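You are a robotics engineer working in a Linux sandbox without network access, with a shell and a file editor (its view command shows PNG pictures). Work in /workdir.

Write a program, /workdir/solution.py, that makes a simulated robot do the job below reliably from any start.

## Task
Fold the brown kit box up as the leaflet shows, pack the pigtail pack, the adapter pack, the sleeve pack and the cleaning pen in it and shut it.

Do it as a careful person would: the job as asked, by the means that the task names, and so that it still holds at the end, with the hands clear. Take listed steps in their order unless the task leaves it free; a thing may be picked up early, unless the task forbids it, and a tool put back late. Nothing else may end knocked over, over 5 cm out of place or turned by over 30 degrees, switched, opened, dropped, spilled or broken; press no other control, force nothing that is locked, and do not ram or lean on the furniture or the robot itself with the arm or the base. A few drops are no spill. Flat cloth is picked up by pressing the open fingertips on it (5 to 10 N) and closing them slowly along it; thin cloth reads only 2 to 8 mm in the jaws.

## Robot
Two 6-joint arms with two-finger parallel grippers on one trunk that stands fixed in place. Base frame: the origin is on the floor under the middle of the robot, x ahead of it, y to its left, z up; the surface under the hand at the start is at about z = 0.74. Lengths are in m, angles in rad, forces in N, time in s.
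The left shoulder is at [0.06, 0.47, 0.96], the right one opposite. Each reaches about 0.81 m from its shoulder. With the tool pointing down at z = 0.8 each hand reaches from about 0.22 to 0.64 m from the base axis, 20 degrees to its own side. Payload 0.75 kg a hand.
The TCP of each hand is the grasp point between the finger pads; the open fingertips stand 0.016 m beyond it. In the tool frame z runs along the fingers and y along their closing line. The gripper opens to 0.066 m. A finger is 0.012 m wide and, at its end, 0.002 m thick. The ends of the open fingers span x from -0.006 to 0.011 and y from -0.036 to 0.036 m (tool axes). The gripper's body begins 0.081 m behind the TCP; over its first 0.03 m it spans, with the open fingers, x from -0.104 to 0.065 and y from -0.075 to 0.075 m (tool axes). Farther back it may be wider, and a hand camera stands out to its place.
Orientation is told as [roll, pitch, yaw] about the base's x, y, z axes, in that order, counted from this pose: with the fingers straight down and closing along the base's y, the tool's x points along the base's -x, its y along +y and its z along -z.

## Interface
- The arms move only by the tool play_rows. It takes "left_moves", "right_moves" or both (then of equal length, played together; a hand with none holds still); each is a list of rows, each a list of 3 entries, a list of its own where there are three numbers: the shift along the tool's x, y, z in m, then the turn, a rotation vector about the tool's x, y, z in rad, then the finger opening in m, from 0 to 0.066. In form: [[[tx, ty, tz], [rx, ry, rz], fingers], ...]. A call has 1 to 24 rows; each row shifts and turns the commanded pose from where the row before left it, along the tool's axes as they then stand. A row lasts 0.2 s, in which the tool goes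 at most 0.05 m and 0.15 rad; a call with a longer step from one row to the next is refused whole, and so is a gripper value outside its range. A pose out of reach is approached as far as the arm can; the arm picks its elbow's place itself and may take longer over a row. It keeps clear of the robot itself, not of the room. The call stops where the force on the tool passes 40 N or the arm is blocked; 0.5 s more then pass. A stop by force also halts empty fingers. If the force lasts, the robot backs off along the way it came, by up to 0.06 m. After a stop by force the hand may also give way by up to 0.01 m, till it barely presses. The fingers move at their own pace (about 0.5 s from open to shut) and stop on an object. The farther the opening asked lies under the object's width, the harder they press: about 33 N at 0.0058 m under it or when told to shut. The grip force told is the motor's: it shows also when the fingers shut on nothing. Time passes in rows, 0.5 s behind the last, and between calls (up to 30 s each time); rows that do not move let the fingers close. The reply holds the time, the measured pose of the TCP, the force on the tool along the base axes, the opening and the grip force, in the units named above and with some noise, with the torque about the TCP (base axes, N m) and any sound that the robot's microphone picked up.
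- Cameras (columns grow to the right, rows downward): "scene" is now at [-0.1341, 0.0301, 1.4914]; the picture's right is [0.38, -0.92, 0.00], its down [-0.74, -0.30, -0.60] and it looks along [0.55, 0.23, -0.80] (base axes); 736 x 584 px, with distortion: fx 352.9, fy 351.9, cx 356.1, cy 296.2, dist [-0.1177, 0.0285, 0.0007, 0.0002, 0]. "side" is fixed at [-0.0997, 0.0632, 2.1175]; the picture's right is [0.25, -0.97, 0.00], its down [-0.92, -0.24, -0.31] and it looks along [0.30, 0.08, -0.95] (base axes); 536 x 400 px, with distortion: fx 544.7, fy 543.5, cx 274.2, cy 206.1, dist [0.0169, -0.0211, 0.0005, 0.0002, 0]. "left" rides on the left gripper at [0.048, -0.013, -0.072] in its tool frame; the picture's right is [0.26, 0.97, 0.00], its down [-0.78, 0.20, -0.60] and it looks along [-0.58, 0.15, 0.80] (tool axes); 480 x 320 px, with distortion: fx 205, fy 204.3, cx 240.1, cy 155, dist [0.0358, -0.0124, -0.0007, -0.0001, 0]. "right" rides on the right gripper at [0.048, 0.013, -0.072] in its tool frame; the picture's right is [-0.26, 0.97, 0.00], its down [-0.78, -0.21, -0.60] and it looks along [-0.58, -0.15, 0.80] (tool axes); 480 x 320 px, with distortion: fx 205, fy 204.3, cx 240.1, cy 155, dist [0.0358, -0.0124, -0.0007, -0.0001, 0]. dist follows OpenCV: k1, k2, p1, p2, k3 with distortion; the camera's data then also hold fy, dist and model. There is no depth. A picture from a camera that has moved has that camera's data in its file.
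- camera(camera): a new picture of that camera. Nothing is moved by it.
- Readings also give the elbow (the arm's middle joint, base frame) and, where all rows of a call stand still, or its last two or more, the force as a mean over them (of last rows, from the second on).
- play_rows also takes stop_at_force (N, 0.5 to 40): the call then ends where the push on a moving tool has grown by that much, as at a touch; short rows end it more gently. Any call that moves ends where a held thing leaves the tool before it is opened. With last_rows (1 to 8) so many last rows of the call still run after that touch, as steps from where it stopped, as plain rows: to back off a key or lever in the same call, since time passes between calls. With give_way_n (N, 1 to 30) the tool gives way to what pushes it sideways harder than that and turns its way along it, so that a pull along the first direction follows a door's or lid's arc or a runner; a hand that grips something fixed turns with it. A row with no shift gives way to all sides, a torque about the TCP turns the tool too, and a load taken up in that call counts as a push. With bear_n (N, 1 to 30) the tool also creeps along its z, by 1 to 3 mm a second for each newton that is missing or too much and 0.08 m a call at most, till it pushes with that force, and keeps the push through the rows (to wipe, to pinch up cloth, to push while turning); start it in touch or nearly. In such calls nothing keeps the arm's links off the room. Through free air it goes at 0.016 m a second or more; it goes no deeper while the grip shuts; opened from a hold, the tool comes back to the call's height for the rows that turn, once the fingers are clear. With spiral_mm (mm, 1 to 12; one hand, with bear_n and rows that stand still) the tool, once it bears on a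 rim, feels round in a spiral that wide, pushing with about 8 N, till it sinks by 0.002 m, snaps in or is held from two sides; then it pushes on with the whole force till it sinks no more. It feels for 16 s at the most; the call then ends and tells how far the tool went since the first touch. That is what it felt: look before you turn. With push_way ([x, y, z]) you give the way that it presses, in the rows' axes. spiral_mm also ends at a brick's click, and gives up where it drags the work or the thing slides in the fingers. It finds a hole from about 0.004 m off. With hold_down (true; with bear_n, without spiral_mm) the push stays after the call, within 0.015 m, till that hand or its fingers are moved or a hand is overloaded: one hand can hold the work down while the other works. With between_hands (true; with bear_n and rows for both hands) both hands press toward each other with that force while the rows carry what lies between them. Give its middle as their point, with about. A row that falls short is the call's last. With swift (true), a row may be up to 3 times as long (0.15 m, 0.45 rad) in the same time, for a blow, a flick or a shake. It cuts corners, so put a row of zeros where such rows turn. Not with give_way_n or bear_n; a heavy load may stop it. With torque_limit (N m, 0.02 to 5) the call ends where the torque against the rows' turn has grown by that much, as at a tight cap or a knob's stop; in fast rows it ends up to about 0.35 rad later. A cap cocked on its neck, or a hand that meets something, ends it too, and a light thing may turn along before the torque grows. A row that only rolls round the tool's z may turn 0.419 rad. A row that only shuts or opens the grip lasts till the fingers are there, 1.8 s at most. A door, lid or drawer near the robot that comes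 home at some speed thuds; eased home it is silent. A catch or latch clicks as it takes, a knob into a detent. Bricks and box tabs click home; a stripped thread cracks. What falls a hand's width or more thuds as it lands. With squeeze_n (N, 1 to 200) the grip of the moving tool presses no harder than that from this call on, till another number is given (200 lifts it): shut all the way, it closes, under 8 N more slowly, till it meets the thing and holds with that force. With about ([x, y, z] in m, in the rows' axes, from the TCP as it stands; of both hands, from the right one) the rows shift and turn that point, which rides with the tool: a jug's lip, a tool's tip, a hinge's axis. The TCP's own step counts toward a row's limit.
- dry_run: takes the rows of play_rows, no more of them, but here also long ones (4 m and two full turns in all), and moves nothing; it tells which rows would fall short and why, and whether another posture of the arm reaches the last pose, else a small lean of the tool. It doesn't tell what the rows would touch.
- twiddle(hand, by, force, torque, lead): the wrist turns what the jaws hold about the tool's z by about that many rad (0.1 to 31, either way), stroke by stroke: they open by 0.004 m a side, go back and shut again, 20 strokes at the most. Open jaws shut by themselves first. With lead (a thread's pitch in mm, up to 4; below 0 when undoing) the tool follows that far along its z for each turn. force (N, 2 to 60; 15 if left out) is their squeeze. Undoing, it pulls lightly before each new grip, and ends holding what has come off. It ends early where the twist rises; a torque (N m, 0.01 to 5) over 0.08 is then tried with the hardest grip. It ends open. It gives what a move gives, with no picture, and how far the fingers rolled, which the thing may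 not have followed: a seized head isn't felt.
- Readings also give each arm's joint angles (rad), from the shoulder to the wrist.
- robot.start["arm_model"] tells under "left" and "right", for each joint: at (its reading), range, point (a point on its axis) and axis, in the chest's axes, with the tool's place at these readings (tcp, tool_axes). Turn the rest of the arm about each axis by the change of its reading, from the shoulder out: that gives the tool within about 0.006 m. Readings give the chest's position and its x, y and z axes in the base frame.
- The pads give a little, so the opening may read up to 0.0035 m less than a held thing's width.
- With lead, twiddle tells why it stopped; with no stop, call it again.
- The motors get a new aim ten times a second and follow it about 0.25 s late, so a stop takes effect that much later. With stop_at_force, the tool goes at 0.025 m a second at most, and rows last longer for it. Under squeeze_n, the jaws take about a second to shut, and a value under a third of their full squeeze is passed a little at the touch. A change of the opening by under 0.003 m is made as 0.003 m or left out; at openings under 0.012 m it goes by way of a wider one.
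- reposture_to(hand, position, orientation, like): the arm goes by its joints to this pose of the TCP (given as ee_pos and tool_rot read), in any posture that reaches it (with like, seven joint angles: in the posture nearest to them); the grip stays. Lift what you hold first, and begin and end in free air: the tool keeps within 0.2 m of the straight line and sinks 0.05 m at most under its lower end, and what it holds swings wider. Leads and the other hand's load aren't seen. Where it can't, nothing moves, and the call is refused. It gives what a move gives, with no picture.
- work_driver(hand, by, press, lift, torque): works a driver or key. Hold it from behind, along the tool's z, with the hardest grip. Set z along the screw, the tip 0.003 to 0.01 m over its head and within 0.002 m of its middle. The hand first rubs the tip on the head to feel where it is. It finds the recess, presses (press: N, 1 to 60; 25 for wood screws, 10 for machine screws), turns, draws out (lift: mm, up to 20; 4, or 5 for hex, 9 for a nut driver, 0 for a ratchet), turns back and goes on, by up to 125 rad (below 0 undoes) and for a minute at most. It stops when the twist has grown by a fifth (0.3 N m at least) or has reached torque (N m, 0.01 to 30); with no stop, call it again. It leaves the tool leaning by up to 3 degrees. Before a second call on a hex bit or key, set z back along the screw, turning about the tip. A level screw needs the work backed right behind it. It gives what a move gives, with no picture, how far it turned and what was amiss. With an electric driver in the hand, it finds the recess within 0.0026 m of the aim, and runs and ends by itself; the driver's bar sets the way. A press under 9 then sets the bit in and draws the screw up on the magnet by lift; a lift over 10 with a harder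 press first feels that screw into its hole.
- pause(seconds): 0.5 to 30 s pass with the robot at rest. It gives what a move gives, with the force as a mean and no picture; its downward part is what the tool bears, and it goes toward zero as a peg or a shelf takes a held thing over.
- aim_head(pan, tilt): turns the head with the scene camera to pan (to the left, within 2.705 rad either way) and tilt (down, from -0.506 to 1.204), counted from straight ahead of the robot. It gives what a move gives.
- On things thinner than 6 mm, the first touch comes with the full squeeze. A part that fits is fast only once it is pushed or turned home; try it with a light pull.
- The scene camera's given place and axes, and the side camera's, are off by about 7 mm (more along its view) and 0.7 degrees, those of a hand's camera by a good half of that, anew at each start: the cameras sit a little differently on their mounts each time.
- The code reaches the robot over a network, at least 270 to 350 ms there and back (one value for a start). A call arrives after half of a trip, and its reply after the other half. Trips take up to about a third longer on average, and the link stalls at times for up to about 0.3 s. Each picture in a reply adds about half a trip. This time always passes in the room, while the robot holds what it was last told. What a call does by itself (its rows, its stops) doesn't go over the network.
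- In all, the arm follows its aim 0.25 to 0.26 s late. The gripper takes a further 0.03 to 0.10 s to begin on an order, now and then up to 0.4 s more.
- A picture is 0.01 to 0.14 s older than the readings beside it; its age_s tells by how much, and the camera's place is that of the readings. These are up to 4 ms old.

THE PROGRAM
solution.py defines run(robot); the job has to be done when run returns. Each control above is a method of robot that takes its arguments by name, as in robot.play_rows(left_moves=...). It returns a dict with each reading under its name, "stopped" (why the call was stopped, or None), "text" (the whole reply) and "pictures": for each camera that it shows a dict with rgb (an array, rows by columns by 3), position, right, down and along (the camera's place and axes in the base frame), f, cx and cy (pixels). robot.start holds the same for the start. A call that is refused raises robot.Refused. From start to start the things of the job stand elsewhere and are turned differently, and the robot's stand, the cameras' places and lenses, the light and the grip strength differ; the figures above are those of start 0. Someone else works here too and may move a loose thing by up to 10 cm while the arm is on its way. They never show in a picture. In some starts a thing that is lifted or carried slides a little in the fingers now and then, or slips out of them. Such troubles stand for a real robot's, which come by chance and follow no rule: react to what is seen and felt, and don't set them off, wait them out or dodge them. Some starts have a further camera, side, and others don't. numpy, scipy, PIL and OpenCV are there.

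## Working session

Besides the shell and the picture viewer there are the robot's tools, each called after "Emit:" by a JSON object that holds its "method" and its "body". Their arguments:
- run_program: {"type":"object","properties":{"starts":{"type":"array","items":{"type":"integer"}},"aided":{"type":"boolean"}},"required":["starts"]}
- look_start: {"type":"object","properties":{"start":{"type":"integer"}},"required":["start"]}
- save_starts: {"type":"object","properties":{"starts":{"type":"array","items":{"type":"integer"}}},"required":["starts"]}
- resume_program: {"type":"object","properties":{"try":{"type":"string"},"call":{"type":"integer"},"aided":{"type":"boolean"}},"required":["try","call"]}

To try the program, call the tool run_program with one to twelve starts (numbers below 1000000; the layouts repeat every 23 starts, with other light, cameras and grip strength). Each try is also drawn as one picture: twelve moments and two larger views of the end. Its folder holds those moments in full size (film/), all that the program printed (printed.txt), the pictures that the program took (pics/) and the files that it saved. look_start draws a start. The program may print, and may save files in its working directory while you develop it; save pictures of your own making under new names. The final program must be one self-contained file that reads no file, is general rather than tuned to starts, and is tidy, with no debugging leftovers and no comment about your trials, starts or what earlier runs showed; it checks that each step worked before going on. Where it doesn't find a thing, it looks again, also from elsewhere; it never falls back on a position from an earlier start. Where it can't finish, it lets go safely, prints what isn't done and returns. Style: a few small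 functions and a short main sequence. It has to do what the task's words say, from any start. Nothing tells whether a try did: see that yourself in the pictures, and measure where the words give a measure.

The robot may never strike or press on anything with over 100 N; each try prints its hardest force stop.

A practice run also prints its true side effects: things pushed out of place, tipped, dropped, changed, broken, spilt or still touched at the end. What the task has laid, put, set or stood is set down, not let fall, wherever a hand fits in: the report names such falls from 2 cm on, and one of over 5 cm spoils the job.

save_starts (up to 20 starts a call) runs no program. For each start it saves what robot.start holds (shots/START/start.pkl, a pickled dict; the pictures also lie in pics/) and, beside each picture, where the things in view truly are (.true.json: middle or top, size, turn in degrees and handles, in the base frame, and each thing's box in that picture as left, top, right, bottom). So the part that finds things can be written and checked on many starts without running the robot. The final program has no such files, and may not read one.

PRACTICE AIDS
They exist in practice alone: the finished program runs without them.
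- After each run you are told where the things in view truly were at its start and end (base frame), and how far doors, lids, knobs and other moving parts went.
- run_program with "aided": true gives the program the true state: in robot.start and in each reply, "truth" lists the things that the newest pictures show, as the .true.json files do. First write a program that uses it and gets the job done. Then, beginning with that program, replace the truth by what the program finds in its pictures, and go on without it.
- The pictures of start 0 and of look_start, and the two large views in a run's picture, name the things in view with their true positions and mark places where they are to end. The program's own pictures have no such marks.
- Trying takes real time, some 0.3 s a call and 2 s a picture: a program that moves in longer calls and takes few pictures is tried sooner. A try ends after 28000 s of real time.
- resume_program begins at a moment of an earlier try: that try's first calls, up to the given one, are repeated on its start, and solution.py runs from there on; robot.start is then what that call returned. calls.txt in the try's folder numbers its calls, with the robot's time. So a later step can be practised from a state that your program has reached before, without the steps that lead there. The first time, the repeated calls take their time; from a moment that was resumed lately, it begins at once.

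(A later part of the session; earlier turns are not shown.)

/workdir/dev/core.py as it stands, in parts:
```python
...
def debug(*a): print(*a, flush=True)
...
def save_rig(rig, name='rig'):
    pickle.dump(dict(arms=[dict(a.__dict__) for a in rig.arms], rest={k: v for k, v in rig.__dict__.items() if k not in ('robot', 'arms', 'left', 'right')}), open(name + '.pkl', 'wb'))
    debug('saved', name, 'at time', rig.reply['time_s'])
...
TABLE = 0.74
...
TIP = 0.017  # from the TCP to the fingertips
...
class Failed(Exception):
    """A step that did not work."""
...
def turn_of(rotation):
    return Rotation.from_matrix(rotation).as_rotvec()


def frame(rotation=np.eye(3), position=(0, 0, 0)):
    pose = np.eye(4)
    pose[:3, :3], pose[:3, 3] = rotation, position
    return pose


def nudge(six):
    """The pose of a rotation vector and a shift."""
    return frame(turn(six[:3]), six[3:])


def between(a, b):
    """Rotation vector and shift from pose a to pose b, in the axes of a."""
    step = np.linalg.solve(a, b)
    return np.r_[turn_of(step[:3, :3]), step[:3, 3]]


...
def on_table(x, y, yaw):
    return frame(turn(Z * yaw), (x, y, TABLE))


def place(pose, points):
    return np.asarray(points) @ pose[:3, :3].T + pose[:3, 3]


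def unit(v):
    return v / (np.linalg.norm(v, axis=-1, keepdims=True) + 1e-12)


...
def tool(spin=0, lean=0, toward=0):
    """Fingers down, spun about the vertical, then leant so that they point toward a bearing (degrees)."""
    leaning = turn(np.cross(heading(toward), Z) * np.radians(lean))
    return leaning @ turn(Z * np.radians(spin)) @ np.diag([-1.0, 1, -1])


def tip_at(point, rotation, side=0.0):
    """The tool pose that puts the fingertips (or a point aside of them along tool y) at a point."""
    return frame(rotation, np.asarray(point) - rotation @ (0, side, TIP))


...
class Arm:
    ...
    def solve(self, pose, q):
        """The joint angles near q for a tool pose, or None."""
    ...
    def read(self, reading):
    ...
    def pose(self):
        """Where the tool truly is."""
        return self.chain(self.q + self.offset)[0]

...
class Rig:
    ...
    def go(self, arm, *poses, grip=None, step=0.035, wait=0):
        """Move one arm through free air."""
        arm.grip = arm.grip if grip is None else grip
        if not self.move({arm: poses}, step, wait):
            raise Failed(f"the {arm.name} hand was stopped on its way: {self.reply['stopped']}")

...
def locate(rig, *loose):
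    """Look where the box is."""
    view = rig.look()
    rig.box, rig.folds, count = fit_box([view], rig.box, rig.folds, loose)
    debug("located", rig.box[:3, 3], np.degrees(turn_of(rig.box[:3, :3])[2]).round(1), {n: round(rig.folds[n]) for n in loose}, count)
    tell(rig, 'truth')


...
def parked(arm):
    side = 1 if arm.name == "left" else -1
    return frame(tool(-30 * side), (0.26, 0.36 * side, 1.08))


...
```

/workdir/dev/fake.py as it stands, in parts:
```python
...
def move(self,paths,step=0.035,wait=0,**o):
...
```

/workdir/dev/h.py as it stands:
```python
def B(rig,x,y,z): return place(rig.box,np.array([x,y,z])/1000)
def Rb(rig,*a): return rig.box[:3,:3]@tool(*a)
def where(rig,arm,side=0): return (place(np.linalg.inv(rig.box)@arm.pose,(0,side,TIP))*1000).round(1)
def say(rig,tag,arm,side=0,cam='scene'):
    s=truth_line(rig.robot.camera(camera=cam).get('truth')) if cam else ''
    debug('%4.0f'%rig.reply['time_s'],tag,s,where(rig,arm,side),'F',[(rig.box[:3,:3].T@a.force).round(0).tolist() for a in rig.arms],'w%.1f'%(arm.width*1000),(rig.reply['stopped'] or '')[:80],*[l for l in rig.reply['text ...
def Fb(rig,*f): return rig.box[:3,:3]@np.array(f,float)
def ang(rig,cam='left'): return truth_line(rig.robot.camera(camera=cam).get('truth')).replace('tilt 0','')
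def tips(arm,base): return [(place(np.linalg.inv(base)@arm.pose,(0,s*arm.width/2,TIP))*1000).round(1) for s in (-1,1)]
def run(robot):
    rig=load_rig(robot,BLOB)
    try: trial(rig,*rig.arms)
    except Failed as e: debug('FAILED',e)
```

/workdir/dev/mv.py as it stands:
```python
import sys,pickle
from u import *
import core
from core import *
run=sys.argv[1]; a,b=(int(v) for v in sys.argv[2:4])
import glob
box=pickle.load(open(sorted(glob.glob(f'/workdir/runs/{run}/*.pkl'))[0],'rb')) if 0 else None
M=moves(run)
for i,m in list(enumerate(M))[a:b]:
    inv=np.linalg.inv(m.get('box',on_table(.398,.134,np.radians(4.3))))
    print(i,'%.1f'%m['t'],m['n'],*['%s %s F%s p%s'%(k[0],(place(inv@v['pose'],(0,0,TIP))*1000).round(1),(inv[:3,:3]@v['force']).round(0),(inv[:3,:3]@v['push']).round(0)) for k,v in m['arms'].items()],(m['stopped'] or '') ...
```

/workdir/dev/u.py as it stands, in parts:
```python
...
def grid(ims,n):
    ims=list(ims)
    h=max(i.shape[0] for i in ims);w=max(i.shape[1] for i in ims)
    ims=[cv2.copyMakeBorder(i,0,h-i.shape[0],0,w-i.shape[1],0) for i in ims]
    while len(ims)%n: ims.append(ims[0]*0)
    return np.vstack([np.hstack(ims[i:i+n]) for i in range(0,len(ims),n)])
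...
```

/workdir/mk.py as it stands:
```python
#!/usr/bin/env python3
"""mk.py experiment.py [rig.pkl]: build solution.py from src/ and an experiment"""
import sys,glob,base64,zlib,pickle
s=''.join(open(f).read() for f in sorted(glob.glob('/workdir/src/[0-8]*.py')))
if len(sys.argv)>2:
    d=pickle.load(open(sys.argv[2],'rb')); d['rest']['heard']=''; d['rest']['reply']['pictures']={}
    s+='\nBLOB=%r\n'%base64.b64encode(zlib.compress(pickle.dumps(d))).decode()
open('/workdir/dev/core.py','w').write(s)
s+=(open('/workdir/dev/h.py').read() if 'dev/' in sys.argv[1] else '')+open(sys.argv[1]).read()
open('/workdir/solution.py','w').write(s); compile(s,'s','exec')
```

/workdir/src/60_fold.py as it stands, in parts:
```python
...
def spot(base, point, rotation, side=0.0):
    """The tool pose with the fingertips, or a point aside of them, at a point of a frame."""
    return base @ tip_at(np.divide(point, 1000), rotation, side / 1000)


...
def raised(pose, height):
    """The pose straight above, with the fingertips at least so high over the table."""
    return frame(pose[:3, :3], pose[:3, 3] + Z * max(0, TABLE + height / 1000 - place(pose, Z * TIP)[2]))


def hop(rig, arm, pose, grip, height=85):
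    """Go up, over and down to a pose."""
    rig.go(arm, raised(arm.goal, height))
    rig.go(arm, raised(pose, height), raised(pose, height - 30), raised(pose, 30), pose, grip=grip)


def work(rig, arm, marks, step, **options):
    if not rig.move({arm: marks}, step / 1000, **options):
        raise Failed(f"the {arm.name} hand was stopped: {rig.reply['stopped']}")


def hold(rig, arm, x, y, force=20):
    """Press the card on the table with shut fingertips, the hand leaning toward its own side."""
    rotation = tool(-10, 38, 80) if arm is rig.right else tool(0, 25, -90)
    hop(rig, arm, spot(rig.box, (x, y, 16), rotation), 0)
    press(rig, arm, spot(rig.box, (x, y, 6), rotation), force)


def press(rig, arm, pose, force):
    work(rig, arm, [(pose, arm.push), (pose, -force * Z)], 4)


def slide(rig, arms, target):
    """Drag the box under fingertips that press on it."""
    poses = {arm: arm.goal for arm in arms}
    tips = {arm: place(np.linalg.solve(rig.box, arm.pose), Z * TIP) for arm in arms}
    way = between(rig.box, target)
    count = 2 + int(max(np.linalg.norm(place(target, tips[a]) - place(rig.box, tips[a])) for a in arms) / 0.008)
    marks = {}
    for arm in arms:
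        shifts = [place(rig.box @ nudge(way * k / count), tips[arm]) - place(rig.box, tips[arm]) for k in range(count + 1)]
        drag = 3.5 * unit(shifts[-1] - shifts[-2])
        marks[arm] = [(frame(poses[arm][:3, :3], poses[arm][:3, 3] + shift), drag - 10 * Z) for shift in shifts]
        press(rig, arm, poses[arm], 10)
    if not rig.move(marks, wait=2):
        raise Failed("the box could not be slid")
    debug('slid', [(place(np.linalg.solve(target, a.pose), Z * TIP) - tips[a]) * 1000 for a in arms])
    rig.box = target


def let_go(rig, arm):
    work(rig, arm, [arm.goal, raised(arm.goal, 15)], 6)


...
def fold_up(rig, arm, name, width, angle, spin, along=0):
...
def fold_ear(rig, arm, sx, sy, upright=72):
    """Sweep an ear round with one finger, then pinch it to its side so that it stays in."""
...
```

View /workdir/start0/pics/000_scene.png

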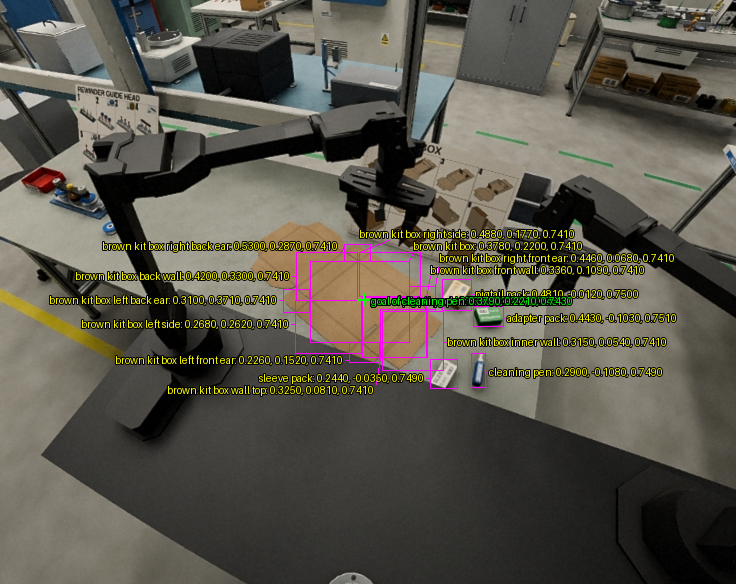

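```bash
cd /workdir && cat dev/e13.py dev/u.py dev/reach.py; ls runs; cat runs/028_start7/calls.txt | tail -25 | cut -c1-150; cat runs/028_start7/printed.txt | cut -c1-220; cat runs/030*/printed.txt | cut -c1-220
```

```text
def centre(rig): 
    t=[t for t in rig.robot.camera(camera='scene')['truth'] if t['name']=='brown kit box'][0]; return np.r_[np.array(t['centre'][:2])*1000,t['yaw']]
def trial(rig,L,R):
    let_go(rig,R); rig.go(R,raised(R.goal,100),parked(R))
    k=1
    for arm,rot,grip,xy in ((L,(0,0,0),0,(0,60)),(L,(90,0,0),.066,(0,60)),(L,(0,25,-90),0,(0,60)),(L,(-90,25,-90),0,(0,60)),(R,(60,38,60),0,(-20,-75)),(R,(-10,38,80),0,(-20,-75)),(R,(-10,38,80),.02,(-20,-75))):
        if arm is R: rig.go(L,raised(L.goal,100),parked(L))
        hop(rig,arm,spot(rig.box,(*xy,16+grip*200*(rot[1]>0)),tool(*rot)),grip,40)
        p=spot(rig.box,(*xy,4+grip*300*(rot[1]>0)),tool(*rot)); press(rig,arm,p,10)
        c0=centre(rig); t0=arm.pose[:3,3]*1000; F=arm.force
        d=np.array([.03*k,0,0]); k=-k
        work(rig,arm,[(p,3*unit(d)-10*Z),(frame(p[:3,:3],p[:3,3]+d),3*unit(d)-10*Z)],6,wait=2)
        debug(arm.name,rot,grip,'finger',(arm.pose[:3,3]*1000-t0).round(1),'box',centre(rig)-c0,F,arm.force)
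        let_go(rig,arm); rig.box=frame(position=d*.7)@rig.box
import json,pickle,numpy as np,cv2,glob,sys
np.set_printoptions(suppress=True,linewidth=200,precision=4)
def proj(p,P):
    q=(P-p['position'])@np.array([p['right'],p['down'],p['along']]).T
    x,y=q[...,0]/q[...,2],q[...,1]/q[...,2]; k1,k2,p1,p2,k3=p['dist']; r=x*x+y*y; f=1+k1*r+k2*r*r
    return np.stack([(x*f+2*p1*x*y+p2*(r+2*x*x))*p['f']+p['cx'],(y*f+p1*(r+2*y*y)+2*p2*x*y)*p['fy']+p['cy']],-1)
def ray(p,uv):
    K=np.array([[p['f'],0,p['cx']],[0,p['fy'],p['cy']],[0,0,1]])
    x,y=cv2.undistortPoints(np.array([[uv]],float),K,np.array(p['dist']))[0,0]
    d=x*np.array(p['right'])+y*np.array(p['down'])+p['along']; return d/np.linalg.norm(d)
def tri(obs):
    A=np.zeros((3,3));b=np.zeros(3)
    for p,uv in obs:
        d=ray(p,uv);M=np.eye(3)-np.outer(d,d);A+=M;b+=M@p['position']
    return np.linalg.solve(A,b)
def start(s): return pickle.load(open(f'/workdir/shots/{s}/start.pkl','rb'))
def truth(s):
    T={}
    for f in glob.glob(f'/workdir/shots/{s}/pics/*.true.json'):
        for t in json.load(open(f))['things']: T[t['name']]=t
    return T
def grid(ims,n):
    ims=list(ims)
    h=max(i.shape[0] for i in ims);w=max(i.shape[1] for i in ims)
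    ims=[cv2.copyMakeBorder(i,0,h-i.shape[0],0,w-i.shape[1],0) for i in ims]
    while len(ims)%n: ims.append(ims[0]*0)
    return np.vstack([np.hstack(ims[i:i+n]) for i in range(0,len(ims),n)])
COL=[(0,0,220),(0,150,0),(220,0,0),(180,180,0),(180,0,180),(0,170,220),(0,0,0)]
def plot(Y,Y2=None,w=800,h=260,title=''):
    Y=np.array(Y,float).reshape(len(Y),-1); al=Y if Y2 is None else np.r_[Y,Y2]
    lo,hi=al.min(),al.max(); im=np.full((h,w,3),255,np.uint8)
    fy=lambda v:(h-10-(v-lo)/(hi-lo+1e-9)*(h-20))
    st=10**np.floor(np.log10((hi-lo)/2+1e-9)); st*=1 if (hi-lo)/st<8 else 2
    for v in np.arange(np.ceil(lo/st)*st,hi,st): cv2.line(im,(0,int(fy(v))),(w,int(fy(v))),(220,220,220)); cv2.putText(im,'%g'%round(v,3),(0,int(fy(v))),0,.4,(0,0,0))
    X=30+np.arange(len(Y))*(w-40)/len(Y)
    for Z,t in((Y,2),(Y2,1)):
        if Z is None: continue
        for i in range(Z.shape[1]): cv2.polylines(im,[np.c_[X,fy(Z[:,i])].astype(np.int32)],False,COL[i],t,cv2.LINE_AA)
    cv2.putText(im,title,(40,14),0,.5,(0,0,0)); return im
def moves(run):
    f=open(f'/workdir/runs/{run}/moves.pkl','rb'); out=[]
    while True:
        try: out.append(pickle.load(f))
        except EOFError: return out
from u import *
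from core import *
class Rb: start=start(7)
rig=load_rig(None,BLOB); L,R=rig.arms
print(R.limits, R.points[:3], R.offset, L.offset)
def ymax(arm,x,z,rot):
    s=1 if arm is R else -1
    lo,hi=-.3,.5
    for _ in range(9):
        m=(lo+hi)/2
        if arm.posture(tip_at((x,s*m,z),rot)) is not None: lo=m
        else: hi=m
    q=arm.posture(tip_at((x,s*lo,z),rot))
    return round(s*lo,3), q
for rot in [(0,0,0),(0,20,90),(0,35,90),(0,45,90),(-15,35,75),(-30,35,60),(-30,40,60),(-15,45,75),(-30,50,60),(60,45,60)]:
    print(rot,[[ymax(R,x,z,tool(*rot))[0] for x in (.3,.355,.395,.45)] for z in (.745,.825)], ymax(R,.355,.745,tool(*rot))[1])
003_start13
004_start7
005_start7
006_start7
007_start7
008_start7
009_start7
010_start7
011_start1
011_start10
011_start7
012_start7
013_start7
014_start7
015_start7
016_start7
017_start7
018_start7
019_start7
020_start7
021_start7
022_start7
023_start7
024_start7
025_start7
026_start7
027_start7
028_start7
029_start7
030_start7
031_start7
45 83.8 s camera
46 85.0 s play_rows
47 89.6 s play_rows
48 92.7 s play_rows
49 93.8 s play_rows
50 98.9 s play_rows
51 99.2 s camera
52 100.7 s play_rows
53 101.0 s camera
54 103.2 s play_rows
55 103.5 s camera
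56 104.8 s play_rows
57 105.2 s camera
58 106.9 s play_rows
59 107.2 s camera
60 108.9 s play_rows
61 109.2 s camera
62 111.1 s play_rows
63 111.4 s camera
64 112.7 s play_rows
65 113.0 s camera
66 115.0 s play_rows
67 115.3 s camera
68 116.8 s play_rows
69 117.1 s camera
slid [array([ 1.1804, -1.0109, -0.178 ]), array([ 1.5276, -3.3232, -0.0544])]
located [0.364  0.1877 0.74  ] 2.1 {} 346
   83 truth box [0.358, 0.189, 0.742] yaw 2.0 tilt 0 | 
saved held at time 92.7
hover [62.6 -0.7  8.8] [ 1.3 -0.7 17.5] 0.0619 box [0.357, 0.187, 0.741] yaw 2.0  |
down [61.  -0.4  2. ] [ 0.2 -0.4 10.8] 0.0614 box [0.357, 0.187, 0.741] yaw 2.0  |
edge [51.   0.3  1.9] [-11.5   0.1  11.1] 0.0632 box [0.357, 0.187, 0.741] yaw 2.0  |
3 [53.4  0.4  1.7] [-9.4  0.3  5.5] 0.0629 box [0.357, 0.187, 0.741] yaw 2.0  |
1 [53.2  1.   2.7] [-9.6  1.1  4.3] 0.0629 box [0.357, 0.187, 0.741] yaw 2.0  | Rs=1
squeezed [53.1  0.8  2.8] [-9.7  0.8  4.3] 0.0629 box [0.357, 0.187, 0.741] yaw 2.0  | Rs=1
-3 [52.8  1.1  6.9] [-9.8  1.1  4. ] 0.0627 box [0.356, 0.187, 0.741] yaw 2.0  | Rs=6
-8 [52.   1.4 12.6] [-9.8  1.4  4.4] 0.0624 box [0.356, 0.187, 0.741] yaw 2.0  | Rs=12
-14 [35.3  1.4 14.3] [-9.9  1.3  4.2] 0.0463 box [0.356, 0.187, 0.741] yaw 2.0  |
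-20 [15.7  0.2 12. ] [-7.1  0.5  4.7] 0.0239 box [0.356, 0.186, 0.741] yaw 2.0  |
located [0.3628 0.1856 0.74  ] 2.0 {} 262
   93 truth box [0.357, 0.187, 0.741] yaw 2.0 tilt 0 | 
felt [-1.6348  0.6031  1.9707]
  108 lifted box [0.357, 0.187, 0.741] yaw 2.0 tilt 0 | Rs=19  tip [110.5  21.5  11.6] goal [111.   20.   11.5] F [10. -6.  8.] w 61.6 
  119 folded box [0.352, 0.187, 0.741] yaw 4.0 tilt 0 | Rs=132  tip [24.8 19.8 39.2] goal [29.4 20.  39.2] F [ 7. -2. -2.] w 66.0 
slid [array([11.2938, -2.7935,  0.4482])]
located [0.3736 0.1966 0.74  ] 6.3 {'far side': 76} 264
  134 truth box [0.366, 0.197, 0.742] yaw 6.0 tilt 0 | Rs=70 
FAILED the left hand was stopped on its way: None
```

```bash
cd /workdir && python3 - <<'E'
import re
s=open('src/60_fold.py').read()
a=s.index('def slide('); b=s.index('def let_go(')
s=s[:a]+'''def drag(rig, arm, x, y, target, spin=0, grip=0.05, force=12):
    """Press both fingertips on the card and drag the box toward a pose."""
    rotation = tool(spin)
    hop(rig, arm, spot(rig.box, (x, y, 16), rotation), grip)
    start, end = (spot(box, (x, y, 4), rotation) for box in (rig.box, target))
    press(rig, arm, start, force)
    grasp = np.linalg.solve(arm.pose, rig.box)
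    pull = force * (0.35 * unit(end[:3, 3] - start[:3, 3]) - Z)
    work(rig, arm, [(start, pull), (end, pull), (end, -force * Z)], 8, wait=1)
    moved = arm.pose @ grasp
    rig.box = on_table(*moved[:2, 3], turn_of(moved[:3, :3])[2])
    debug('dragged', rig.box[:2, 3], np.degrees(turn_of(rig.box[:3, :3])[2]).round(1))
    let_go(rig, arm)


'''+s[b:]
open('src/60_fold.py','w').write(s)
E
cat > dev/e14.py <<'E'
def aside(rig,arm): rig.go(arm,raised(arm.goal,85),parked(arm))
def trial(rig,L,R):
    let_go(rig,R); aside(rig,R); locate(rig)
    for tgt,spin,grip in (((.37,.2,15),0,.05),((.34,.2,-5),0,.066),((.37,.2,15),90,.05),((.34,.21,-10),90,.066),((.36,.2,10),45,.03),((.358,.195,0),0,.066)):
        debug('target',tgt,spin,grip)
        drag(rig,L,0,60,on_table(*tgt[:2],np.radians(tgt[2])),spin,grip)
        aside(rig,L); locate(rig)
E
./mk.py dev/e14.py dev/held7.pkl && dev/fake.py
```

```text
ok, about 97 s
```

Emit:
{"method": "resume_program", "body": {"try": "028_start7", "call": 48, "aided": true}}

```text
start 7: the program ran to its end; ended at 199 s after 52 calls; force stops 0; side effects: none; picture: runs/032_start7/film.png
truly, at the start (base frame, m): brown kit box middle [0.398, 0.134, 0.741], turned 4.0 degrees; pigtail pack middle [0.546, -0.128, 0.75], turned 83.0 degrees; brown kit box inside top [0.398, 0.136, 0.743], turned 4.0 degrees; adapter pack middle [0.391, -0.226, 0.751], turned 18.0 degrees; sleeve pack middle [0.463, -0.126, 0.749], turned 102.0 degrees; cleaning pen middle [0.318, -0.105, 0.749], turned -67.0 degrees; brown kit box left side middle [0.28, 0.125, 0.741], turned to 0.0 degrees (shut 90.0, open 0.0); brown kit box inner wall middle [0.411, -0.043, 0.741], turned to -0.0 degrees (shut 90.0, open 0.0);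 brown kit box left back ear middle [0.271, 0.242, 0.741], turned to 0.0 degrees (shut 90.0, open 0.0); brown kit box back wall middle [0.389, 0.252, 0.741], turned to -0.0 degrees (shut 90.0, open 0.0); brown kit box left front ear middle [0.289, 0.008, 0.741], turned to -0.0 degrees (shut 90.0, open 0.0); brown kit box wall top middle [0.409, -0.013, 0.741], turned to -0.0 degrees (shut 90.0, open 0.0); brown kit box front wall middle [0.407, 0.016, 0.741], turned to -0.0 degrees (shut 90.0, open 0.0); brown kit box right side middle [0.515, 0.143, 0.741], turned to 0.0 degrees (shut 90.0, open 0.0); brown kit box right back ear middle [0.506, 0.261, 0.741], turned to 0.0 degrees (shut 90.0, open 0.0); brown kit box left lid wing middle [0.272, 0.36, 0.741], turned to 0.0 degrees (shut 90.0, open 0.0)
truly, at the end (base frame, m): brown kit box middle [0.352, 0.197, 0.741], turned 1.0 degrees; pigtail pack middle [0.546, -0.128, 0.75], turned 83.0 degrees; brown kit box inside top [0.352, 0.199, 0.743], turned 1.0 degrees; adapter pack middle [0.391, -0.226, 0.751], turned 18.0 degrees; sleeve pack middle [0.463, -0.126, 0.749], turned 102.0 degrees; cleaning pen middle [0.318, -0.105, 0.749], turned -67.0 degrees; brown kit box left back ear middle [0.232, 0.312, 0.742], turned to 0.0 degrees (shut 90.0, open 0.0); brown kit box left lid wing middle [0.24, 0.43, 0.742], turned to 0.0 degrees (shut 90.0, open 0.0); brown kit box back wall middle [0.35, 0.315, 0.742], turned to 0.0 degrees (shut 90.0, open 0.0); brown kit box lid middle [0.347, 0.428, 0.742], turned to -0.0 degrees (shut 90.0, open 0.0); brown kit box left side middle [0.234, 0.195, 0.742], turned to 0.0 degrees (shut 90.0, open 0.0); brown kit box lid flap middle [0.345, 0.537, 0.742], turned to 0.0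 degrees (shut 90.0, open 0.0); brown kit box right lid wing middle [0.455, 0.434, 0.742], turned to 0.0 degrees (shut 90.0, open 0.0); brown kit box right back ear middle [0.468, 0.317, 0.742], turned to 0.0 degrees (shut 90.0, open 0.0); brown kit box right side middle [0.47, 0.2, 0.742], turned to 0.0 degrees (shut 90.0, open 0.0); brown kit box left front ear middle [0.237, 0.077, 0.742], turned to 0.0 degrees (shut 90.0, open 0.0)
truly, parts that move: brown kit box left side turns from 90 (shut) to 0 (open) degrees: 0 at the start, 0 to 0 on the way, 0 at the end; brown kit box inner wall turns from 90 (shut) to 0 (open) degrees: -0 at the start, -0 to -0 on the way, 0 at the end; brown kit box left back ear turns from 90 (shut) to 0 (open) degrees: 0 at the start, 0 to 0 on the way, 0 at the end; brown kit box back wall turns from 90 (shut) to 0 (open) degrees: -0 at the start, -0 to -0 on the way, 0 at the end; brown kit box left front ear turns from 90 (shut) to 0 (open) degrees: -0 at the start, -0 to -0 on the way, 0 at the end; brown kit box wall top turns from 90 (shut) to 0 (open) degrees: -0 at the start, -0 to -0 on the way, 0 at the end; brown kit box front wall turns from 90 (shut) to 0 (open) degrees: -0 at the start, -0 to -0 on the way, 0 at the end; brown kit box right side turns from 90 (shut) to 0 (open) degrees: 0 at the start, 0 to 0 on the way, 0 at the end
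located [0.3628 0.1857 0.74  ] 2.0 {} 326
  100 truth box [0.357, 0.187, 0.742] yaw 2.0 tilt 0 | 
target (0.37, 0.2, 15) 0 0.05
dragged [0.3697 0.1971] 14.9
located [0.3608 0.1947 0.74  ] 2.5 {} 279
  115 truth box [0.355, 0.196, 0.742] yaw 2.0 tilt 0 | 
target (0.34, 0.2, -5) 0 0.066
dragged [0.3409 0.2006] -4.1
located [0.3513 0.1987 0.74  ] 1.5 {} 298
  130 truth box [0.346, 0.2, 0.742] yaw 1.0 tilt 0 | 
target (0.37, 0.2, 15) 90 0.05
dragged [0.3732 0.2018] 14.3
located [0.3575 0.1963 0.74  ] 2.5 {} 134
  148 truth box [0.352, 0.197, 0.742] yaw 2.0 tilt 0 | 
target (0.34, 0.21, -10) 90 0.066
dragged [0.34  0.209] -10.2
located [0.3536 0.2029 0.74  ] 1.7 {} 308
  166 truth box [0.348, 0.204, 0.742] yaw 1.0 tilt 0 | 
target (0.36, 0.2, 10) 45 0.03
dragged [0.3607 0.2022] 9.8
located [0.3539 0.2027 0.74  ] 1.7 {} 311
  183 truth box [0.348, 0.204, 0.741] yaw 1.0 tilt 0 | 
target (0.358, 0.195, 0) 0 0.066
dragged [0.3589 0.195 ] 0.3
located [0.3576 0.1961 0.74  ] 1.4 {} 318
  197 truth box [0.352, 0.197, 0.741] yaw 1.0 tilt 0 |
```

```bash
cd /workdir/dev && python3 mv.py 032_start7 2 30 | cut -c1-110; cat ../runs/031*/printed.txt | cut -c1-200; cd .. ; cat shots/7/pics/000_scene.true.json | head -c 1500
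```

```text
2 102.2 {'left_moves': 1} l [-96.8 177.5 323.9] F[ 1. -1. -0.] p[0. 0. 0.] r [-122.8 -542.2  323.3] F[ 0.  0. 
3 105.5 {'left_moves': 12} l [-1.  59.3 16.4] F[ 1. -1.  4.] p[0. 0. 0.] r [-122.5 -542.3  323.9] F[ 1.  0. -3
4 107.7 {'left_moves': 7} l [-1.5 59.1  3.9] F[-0.  1. 24.] p[  0.   0. -12.] r [-122.4 -542.3  324.2] F[ 2.  
5 109.9 {'left_moves': 7} l [-7.3 68.3  3.7] F[-2. -0.  6.] p[  0.   0. -12.] r [-122.5 -542.3  324.7] F[ 0.  
6 112.0 {'left_moves': 6} l [-0.  58.6 15.8] F[ 1. -2. -5.] p[0. 0. 0.] r [-249.6 -510.7  324.9] F[ 1.  1. -2.
7 115.0 {'left_moves': 11} l [-64.2 185.5 322. ] F[ 0. -1. -4.] p[0. 0. 0.] r [-249.6 -510.7  325.2] F[ 1. -0.
8 117.1 {'left_moves': 1} l [-93.3 169.5 323.2] F[ 1. -0. -3.] p[0. 0. 0.] r [-125.6 -550.3  325.5] F[ 0.  1. 
9 120.2 {'left_moves': 11} l [-2.  57.2 16.5] F[ 1. -0.  3.] p[0. 0. 0.] r [-125.6 -550.4  325.7] F[ 1.  1. -1
10 122.4 {'left_moves': 7} l [-2.7 58.1  3.8] F[ 3. -2. 20.] p[  0.   0. -12.] r [-125.6 -550.4  325.8] F[0. 0
11 124.7 {'left_moves': 7} l [-15.5  64.8   3.6] F[-4.  2. 11.] p[  0.   0. -12.] r [-125.5 -550.4  326. ] F[ 
12 126.7 {'left_moves': 6} l [ 0.7 57.4 14.2] F[ 0. -1. -6.] p[0. 0. 0.] r [ -40.5 -565.8  326.1] F[ 1.  0. -0
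13 129.7 {'left_moves': 11} l [-92.3 152.  321.1] F[-0. -1. -3.] p[0. 0. 0.] r [ -40.4 -565.6  326. ] F[ 1.  0
14 131.8 {'left_moves': 1} l [-87.4 162.9 322.1] F[ 1. -1. -3.] p[0. 0. 0.] r [-105.7 -556.8  326.1] F[ 0.  1.
15 136.5 {'left_moves': 19} l [-0.9 59.2 17. ] F[ 1. -1.  3.] p[0. 0. 0.] r [-105.7 -556.9  326.2] F[ 1.  0. -
16 138.8 {'left_moves': 7} l [-1.6 59.4  3.9] F[-0.  1. 18.] p[  0.   0. -12.] r [-105.7 -556.9  326.3] F[1. 0
17 141.0 {'left_moves': 7} l [ 7.3 60.1  4. ] F[ 5. -1. 15.] p[  0.   0. -12.] r [-105.7 -556.9  326.3] F[0. 1
18 143.1 {'left_moves': 6} l [-5.6 56.2 14.7] F[ 2. -1. -6.] p[0. 0. 0.] r [-248.4 -517.3  326.4] F[2. 0. 0.] 
19 148.2 {'left_moves': 21} l [-71.1 182.4 321.6] F[ 0. -2. -3.] p[0. 0. 0.] r [-248.5 -517.3  326.5] F[ 1. -0
20 150.4 {'left_moves': 1} l [-90.7 169.4 322.1] F[ 1. -1. -2.] p[0. 0. 0.] r [-122.4 -552.2  326.5] F[ 1.  0.
21 155.1 {'left_moves': 19} l [ 0.3 58.6 16.6] F[ 1. -1.  3.] p[0. 0. 0.] r [-122.3 -552.6  326.4] F[ 0.  1. -
22 157.3 {'left_moves': 7} l [-0.7 59.   4. ] F[-2.  3. 16.] p[  0.   0. -12.] r [-122.3 -552.6  326.4] F[0. 0
23 159.5 {'left_moves': 7} l [-4.6 71.2  4. ] F[-1.  1.  3.] p[  0.   0. -12.] r [-122.3 -552.6  326.4] F[ 0. 
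24 161.5 {'left_moves': 6} l [-0.5 58.6 13.3] F[-0.  1. -6.] p[0. 0. 0.] r [  22.3 -575.4  326.4] F[ 0. -1. -0
25 166.1 {'left_moves': 19} l [-107.   136.3  321.3] F[ 0. -1. -4.] p[0. 0. 0.] r [  22.3 -575.5  326.5] F[ 0.
26 168.3 {'left_moves': 1} l [-90.  162.5 322.1] F[ 1. -1. -3.] p[0. 0. 0.] r [-110.4 -561.1  326.5] F[-0.  0.
27 172.1 {'left_moves': 15} l [-3.5 59.5 15.5] F[ 2. -1.  2.] p[0. 0. 0.] r [-110.4 -561.1  326.5] F[ 0. -1.  
28 174.3 {'left_moves': 7} l [-4.  59.8  4. ] F[-1.  2. 20.] p[  0.   0. -12.] r [-110.4 -561.1  326.5] F[0. 0
29 176.6 {'left_moves': 7} l [-5.3 57.7  3.9] F[-4.  4. 19.] p[  0.   0. -12.] r [-110.4 -561.1  326.5] F[ 0. 
left (0, 0, 0) 0 finger [30.9 -4.7  0.3] box [30. -5.  0.] [-1.4  2.8 20.4] [-11.    3.6  16.3]
left (90, 0, 0) 0.066 finger [-33.1   0.6   0. ] box [-29.   0.   0.] [-0.2 -0.4 17.2] [ 7.9 -3.1  5.4]
left (0, 25, -90) 0 finger [33.8 -2.3  0.4] box [32. -3.  0.] [-3.1  2.  18.7] [-9.9  0.9 15.5]
left (-90, 25, -90) 0 finger [-29.1   0.6  -0.2] box [-24.  -1.   0.] [-5.9  5.  29.6] [7.7 0.1 7.1]
right (60, 38, 60) 0 finger [21.2  4.8 -0. ] box [19.  5.  2.] [ 3.9  8.4 15.1] [-10.1  -7.1  17.1]
right (-10, 38, 80) 0 finger [-40.5   0.9  -0. ] box [-31.   0.  -4.] [-0.3 -0.1 14.7] [7.1 5.8 3.8]
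right (-10, 38, 80) 0.02 finger [24.6  3.4  0.4] box [23.  3.  1.] [ 4.4  8.1 11. ] [-10.2  -5.4  13.7]
{"time_s": 0.0, "things": [{"name": "brown kit box", "centre": [0.398, 0.134, 0.741], "size": [0.183, 0.183, 0.003], "yaw": 4.0, "tilt": 0, "foot_top_z": [0.74, 0.743], "box": [193, 314, 291, 408]}, {"name": "pigtail pack", "centre": [0.546, -0.128, 0.75], "size": [0.075, 0.048, 0.02], "yaw": 83.0, "tilt": 0, "foot_top_z": [0.74, 0.76], "box": [336, 273, 371, 295]}, {"name": "brown kit box inside", "top": [0.398, 0.136, 0.743], "size": [0.156, 0.146], "yaw": 4.0}, {"name": "adapter pack", "centre": [0.391, -0.226, 0.751], "size": [0.06, 0.042, 0.022], "yaw": 18.0, "tilt": 0, "foot_top_z": [0.74, 0.762], "box": [396, 315, 429, 349]}, {"name": "sleeve pack", "centre": [0.463, -0.126, 0.749], "size": [0.07, 0.034, 0.018], "yaw": 102.0, "tilt": 0, "foot_top_z": [0.74, 0.758], "box": [341, 299, 377, 325]}, {"name": "cleaning pen", "centre": [0.318, -0.105, 0.749], "size": [0.082, 0.018, 0.018], "yaw": -67.0, "tilt": 0, "foot_top_z": [0.74, 0.758], "box": [343, 359, 380, 385]}, {"name": "brown kit box left side", "centre": [0.28, 0.125, 0.741], "moves": "turns", "axis": [-0.08, 1.0, 0.0], "pivot": [0.306, 0.127, 0.741], "now": 0.0, "shut_open": [90.0, 0.0], "box": [196, 384, 294, 434]}, {"name": "brown kit box inner wall", "centre": [0.411, -0.043, 0.741], "handles": [[0.413, -0.061, 0.741]], "moves": "turns", "axis": [-1.0, -0.08, 0.0], "pivot": [0.409, -0.017, 0.741], "now": -0.0, "shut_open": [90.0, 0.0], "box": [305, 306, 346, 378]}, {"name": "brown kit box left back ear", "cen
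```

```bash
cd /workdir && python3 - <<'E'
s=open('src/60_fold.py').read()
a=s.index('def drag('); b=s.index('def let_go(')
s=s[:a]+'''def slide(rig, holds, target, force=16):
    """Press fingertips on the card and drag the box toward a pose; holds maps an arm to its point and its rotation."""
    marks, way = {}, between(rig.box, target)
    for arm, (point, rotation) in holds.items():
        hop(rig, arm, spot(rig.box, (*point, 16), rotation), 0)
        start = spot(rig.box, (*point, 4.5), rotation)
        press(rig, arm, start, force)
        tips = np.array([place(rig.box @ nudge(way * part), np.r_[point, 4.5] / 1000) for part in np.linspace(0, 1, 5)])
        marks[arm] = [(tip_at(tip, start[:3, :3]), force * (0.3 * unit(ahead) - Z)) for tip, ahead in zip(tips, np.gradient(tips, axis=0))]
    far = max(np.linalg.norm(m[-1][0][:3, 3] - m[0][0][:3, 3]) for m in marks.values())
    if not rig.move({arm: [blend(m, part) for part in np.linspace(0, 1, 2 + int(far / 0.008))] for arm, m in marks.items()}, wait=2):
        raise Failed("the box could not be slid")
    rig.box = target
    debug('slid', [(1000 * place(np.linalg.solve(target, a.pose), Z * TIP) - (*holds[a][0], 0)).round(1) for a in holds], [a.force for a in holds])
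    for arm in holds:
        let_go(rig, arm)


def blend(marks, part):
    """The mark at a part of the way through evenly spaced marks."""
    k, rest = divmod(min(part, 0.9999) * (len(marks) - 1), 1)
    (a, push), (b, later) = marks[int(k):int(k) + 2]
    return a @ nudge(between(a, b) * rest), push + (later - push) * rest


'''+s[b:]
open('src/60_fold.py','w').write(s)
E
cat > dev/e12.py <<'E'
def aside(rig,arm): rig.go(arm,raised(arm.goal,85),parked(arm))
def shift(rig,x,y,*loose):
    for _ in range(3):
        if np.hypot(rig.box[0,3]-x,rig.box[1,3]-y)<.005: return
        slide(rig,{rig.left:((0,0),tool())},frame(rig.box[:3,:3],(x,y,TABLE)))
        aside(rig,rig.left); locate(rig,*loose)
def trial(rig,L,R):
    locate(rig)
    fold_up(rig,L,'far side',53.2,132,90,20)
    aside(rig,L); let_go(rig,R); aside(rig,R); locate(rig,'far side')
    shift(rig,.398,.195,'far side')
    hold(rig,R,0,-72,20); locate(rig,'far side')
    fold_up(rig,L,'near side',53.2,132,90,-20)
    aside(rig,L); let_go(rig,R); aside(rig,R); locate(rig,'far side','near side')
    shift(rig,.36,.195,'far side','near side')
    hold(rig,R,0,-178,14)
    locate(rig,'near side','far side')
    save_rig(rig,'sides')
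    for sy in (-1,1):
        for sx in (-1,1):
            fold_ear(rig,L,sx,sy)
    aside(rig,L); let_go(rig,R); aside(rig,R); locate(rig,'near side','far side')
    save_rig(rig,'ears')
E
./mk.py dev/e12.py dev/held7.pkl && dev/fake.py
```

```text
ok, about 190 s
```

Emit:
{"method": "resume_program", "body": {"try": "028_start7", "call": 48, "aided": true}}

```text
start 7: the program ran to its end; ended at 258 s after 74 calls; force stops 0; side effects: kit box inner is still touched; kit box right side is still touched; kit box right front ear is still touched; picture: runs/033_start7/film.png
truly, at the start (base frame, m): brown kit box middle [0.398, 0.134, 0.741], turned 4.0 degrees; pigtail pack middle [0.546, -0.128, 0.75], turned 83.0 degrees; brown kit box inside top [0.398, 0.136, 0.743], turned 4.0 degrees; adapter pack middle [0.391, -0.226, 0.751], turned 18.0 degrees; sleeve pack middle [0.463, -0.126, 0.749], turned 102.0 degrees; cleaning pen middle [0.318, -0.105, 0.749], turned -67.0 degrees; brown kit box left side middle [0.28, 0.125, 0.741], turned to 0.0 degrees (shut 90.0, open 0.0); brown kit box inner wall middle [0.411, -0.043, 0.741], turned to -0.0 degrees (shut 90.0, open 0.0); brown kit box left back ear middle [0.271, 0.242, 0.741], turned to 0.0 degrees (shut 90.0, open 0.0); brown kit box back wall middle [0.389, 0.252, 0.741], turned to -0.0 degrees (shut 90.0, open 0.0); brown kit box left front ear middle [0.289, 0.008, 0.741], turned to -0.0 degrees (shut 90.0, open 0.0); brown kit box wall top middle [0.409, -0.013, 0.741], turned to -0.0 degrees (shut 90.0, open 0.0); brown kit box front wall middle [0.407, 0.016, 0.741], turned to -0.0 degrees (shut 90.0, open 0.0); brown kit box right side middle [0.515, 0.143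, 0.741], turned to 0.0 degrees (shut 90.0, open 0.0); brown kit box right back ear middle [0.506, 0.261, 0.741], turned to 0.0 degrees (shut 90.0, open 0.0); brown kit box left lid wing middle [0.272, 0.36, 0.741], turned to 0.0 degrees (shut 90.0, open 0.0)
truly, at the end (base frame, m): brown kit box middle [0.355, 0.194, 0.742], turned 3.0 degrees; pigtail pack middle [0.546, -0.128, 0.75], turned 83.0 degrees; brown kit box inside top [0.355, 0.195, 0.743], turned 3.0 degrees; adapter pack middle [0.391, -0.226, 0.751], turned 18.0 degrees; sleeve pack middle [0.463, -0.126, 0.749], turned 102.0 degrees; cleaning pen middle [0.318, -0.105, 0.749], turned -67.0 degrees; brown kit box inner wall middle [0.363, 0.016, 0.741], turned to 0.1 degrees (shut 90.0, open 0.0); brown kit box right front ear middle [0.449, 0.138, 0.769], turned to 165.9 degrees (shut 90.0, open 0.0); brown kit box wall top middle [0.362, 0.046, 0.742], turned to -0.1 degrees (shut 90.0, open 0.0); brown kit box right side middle [0.454, 0.198, 0.767], turned to 74.3 degrees (shut 90.0, open 0.0); brown kit box front wall middle [0.36, 0.075, 0.742], turned to 0.0 degrees (shut 90.0, open 0.0); brown kit box left front ear middle [0.276, 0.098, 0.78], turned to 83.5 degrees (shut 90.0, open 0.0); brown kit box right back ear middle [0.448, 0.316, 0.767], turned to 0.0 degrees (shut 90.0, open 0.0); brown kit box back wall middle [0.35, 0.312, 0.742], turned to -0.0 degrees (shut 90.0, open 0.0); brown kit box left side middle [0.248, 0.189, 0.763], turned to 54.7 degrees (shut 90.0, open 0.0); brown kit box left back ear middle [0.243, 0.306, 0.763], turned to 0.0 degrees (shut 90.0, open 0.0)
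truly, parts that move: brown kit box left side turns from 90 (shut) to 0 (open) degrees: 0 at the start, 0 to 131.7 on the way, 54.7 at the end; brown kit box inner wall turns from 90 (shut) to 0 (open) degrees: -0 at the start, -0 to 0.4 on the way, 0.1 at the end; brown kit box left back ear turns from 90 (shut) to 0 (open) degrees: 0 at the start, 0 to 0 on the way, 0 at the end; brown kit box back wall turns from 90 (shut) to 0 (open) degrees: -0 at the start, -0 to 0.2 on the way, -0 at the end; brown kit box left front ear turns from 90 (shut) to 0 (open) degrees: -0 at the start, -0 to 149.8 on the way, 83.5 at the end; brown kit box wall top turns from 90 (shut) to 0 (open) degrees: -0 at the start, -0.1 to 0.2 on the way, -0.1 at the end; brown kit box front wall turns from 90 (shut) to 0 (open) degrees: -0 at the start, -0.7 to -0 on the way, 0 at the end; brown kit box right side turns from 90 (shut) to 0 (open) degrees: 0 at the start, 0 to 131.9 on the way, 74.3 at the end
located [0.3628 0.1856 0.74  ] 2.0 {} 262
   93 truth box [0.357, 0.187, 0.741] yaw 2.0 tilt 0 | 
felt [-1.7065  0.5684  1.9935]
  108 lifted box [0.356, 0.187, 0.741] yaw 2.0 tilt 0 | Rs=19  tip [110.   21.6  11.6] goal [111.   20.   11.5] F [10. -6.  8.] w 61.6 
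  118 folded box [0.351, 0.187, 0.741] yaw 4.0 tilt 0 | Rs=132  tip [24.3 19.5 39.5] goal [29.3 20.  39.2] F [ 5. -0. -0.] w 65.8 
located [0.358  0.1866 0.74  ] 4.6 {'far side': 76} 274
  134 truth box [0.352, 0.188, 0.742] yaw 4.0 tilt 0 | Rs=70 
slid [array([-1. , -2.3,  3.7])] [array([-12.8,   2.6,  20.2])]
located [0.4    0.1936 0.74  ] 6.6 {'far side': 77} 377
  151 truth box [0.393, 0.194, 0.742] yaw 6.0 tilt 0 | Rs=70 
located [0.3998 0.1924 0.74  ] 6.6 {'far side': 77} 318
  160 truth box [0.393, 0.193, 0.741] yaw 6.0 tilt 0 | Rs=70 
felt [ 0.7326 -0.4186 -0.0107]
  176 lifted box [0.393, 0.193, 0.741] yaw 6.0 tilt 0 | Ls=20 Rs=70  tip [-113.2   19.7   10.7] goal [-113.4   20.    11.5] F [-7.  7. 19.] w 60.8 
  187 folded box [0.394, 0.192, 0.741] yaw 5.0 tilt 0 | Ls=132 Rs=70  tip [-30.3  17.4  40.8] goal [-31.8  20.   39.2] F [-6.  2.  4.] w 66.0 
located [0.4001 0.1908 0.74  ] 5.6 {'far side': 75, 'near side': 69} 269
  203 truth box [0.394, 0.192, 0.742] yaw 5.0 tilt 0 | Ls=70 Rs=70 
slid [array([-9.4,  1.6,  3.3])] [array([ 8.6, -3.3,  8.9])]
located [0.3607 0.1934 0.74  ] 3.1 {'far side': 75, 'near side': 69} 269
  219 truth box [0.354, 0.195, 0.742] yaw 3.0 tilt 0 | Ls=70 Rs=70 
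located [0.3609 0.1934 0.74  ] 3.2 {'near side': 69, 'far side': 76} 222
  228 truth box [0.354, 0.194, 0.742] yaw 3.0 tilt 0 | Ls=70 Rs=70 
saved sides at time 228.1
  239 swept box [0.354, 0.194, 0.742] yaw 3.0 tilt 0 | LFe=127 Ls=70 Rs=70  tip [-110.3  -67.8   44.7] goal [-109.4  -66.3   44.3] F [ 3. -7. -4.] w 66.0 
  242 pinched box [0.355, 0.194, 0.742] yaw 3.0 tilt 0 | LFe=150 Ls=50 Rs=69  tip [-114.3  -67.3   43.7] goal [-95. -55.  35.] F [-11.   0.  22.] w 8.3 
  254 swept box [0.355, 0.194, 0.742] yaw 3.0 tilt 0 | RFe=135 FW=-1 Rs=69 LFe=84 Ls=55  tip [106.7 -68.8  46. ] goal [109.4 -66.3  44.3] F [-7.  7.  2.] w 66.0 
FAILED the left hand was stopped: stopped in row 8 (left hand): the held thing left the tool; the commanded pose is now the measured one
```

```bash
cd /workdir && ls runs/033_start7/pics | tr '\n' ' '; grep -n "22[0-9]\.[0-9] s" runs/033_start7/calls.txt | cut -c1-80; cd dev; python3 mv.py 033_start7 48 70 | cut -c1-70,125-220; python3 - <<'E'
from u import *
fs=sorted(glob.glob('/workdir/runs/033_start7/pics/*.png'))[-4:]
cv2.imwrite('/workdir/dev/a.png',grid([cv2.resize(cv2.imread(f),(736,490)) if 'scene' not in f else cv2.resize(cv2.imread(f)[200:445,80:448],(736,490)) for f in fs],2))
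E
```

```text
066_scene.json 066_scene.png 067_scene.json 067_scene.png 076_left.json 076_left.png 082_left.json 082_left.png 089_scene.json 089_scene.png 090_scene.json 090_scene.png 098_scene.json 098_scene.png 099_scene.json 099_scene.png 104_scene.json 104_scene.png 105_scene.json 105_scene.png 113_left.json 113_left.png 118_left.json 118_left.png 124_scene.json 124_scene.png 125_scene.json 125_scene.png 133_scene.json 133_scene.png 134_scene.json 134_scene.png 138_scene.json 138_scene.png 139_scene.json 139_scene.png 143_left.json 143_left.png 146_left.json 146_left.png 151_left.json 151_left.png 105:105 220.4 s camera
106:106 221.6 s play_rows
107:107 225.6 s play_rows
108:108 228.1 s play_rows
109:109 228.4 s camera
110:110 229.0 s camera
48 244.2 {'left_moves': 4} l [-93.7 -53.8  45.3] F[ 1. -3. -5.] p[0. 0 0. -14.] 
49 245.6 {'left_moves': 2} l [-94.  -54.9  85.4] F[ 1. -1. -6.] p[0. 0 0. -14.] 
50 249.4 {'left_moves': 15} l [123.4 -91.   30.6] F[ 1. -0.  3.] p[0.   0. -14.] 
51 254.3 {'left_moves': 20} l [106.7 -68.8  46. ] F[-7.  7.  2.] p[0.   0. -14.] 
52 257.4 {'left_moves': 10} l [ 96.5 -62.4  47.1] F[-0. -1.  1.] p[0. . -14.] stopped in row 8 (left hand): the held thing left the tool; 
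```

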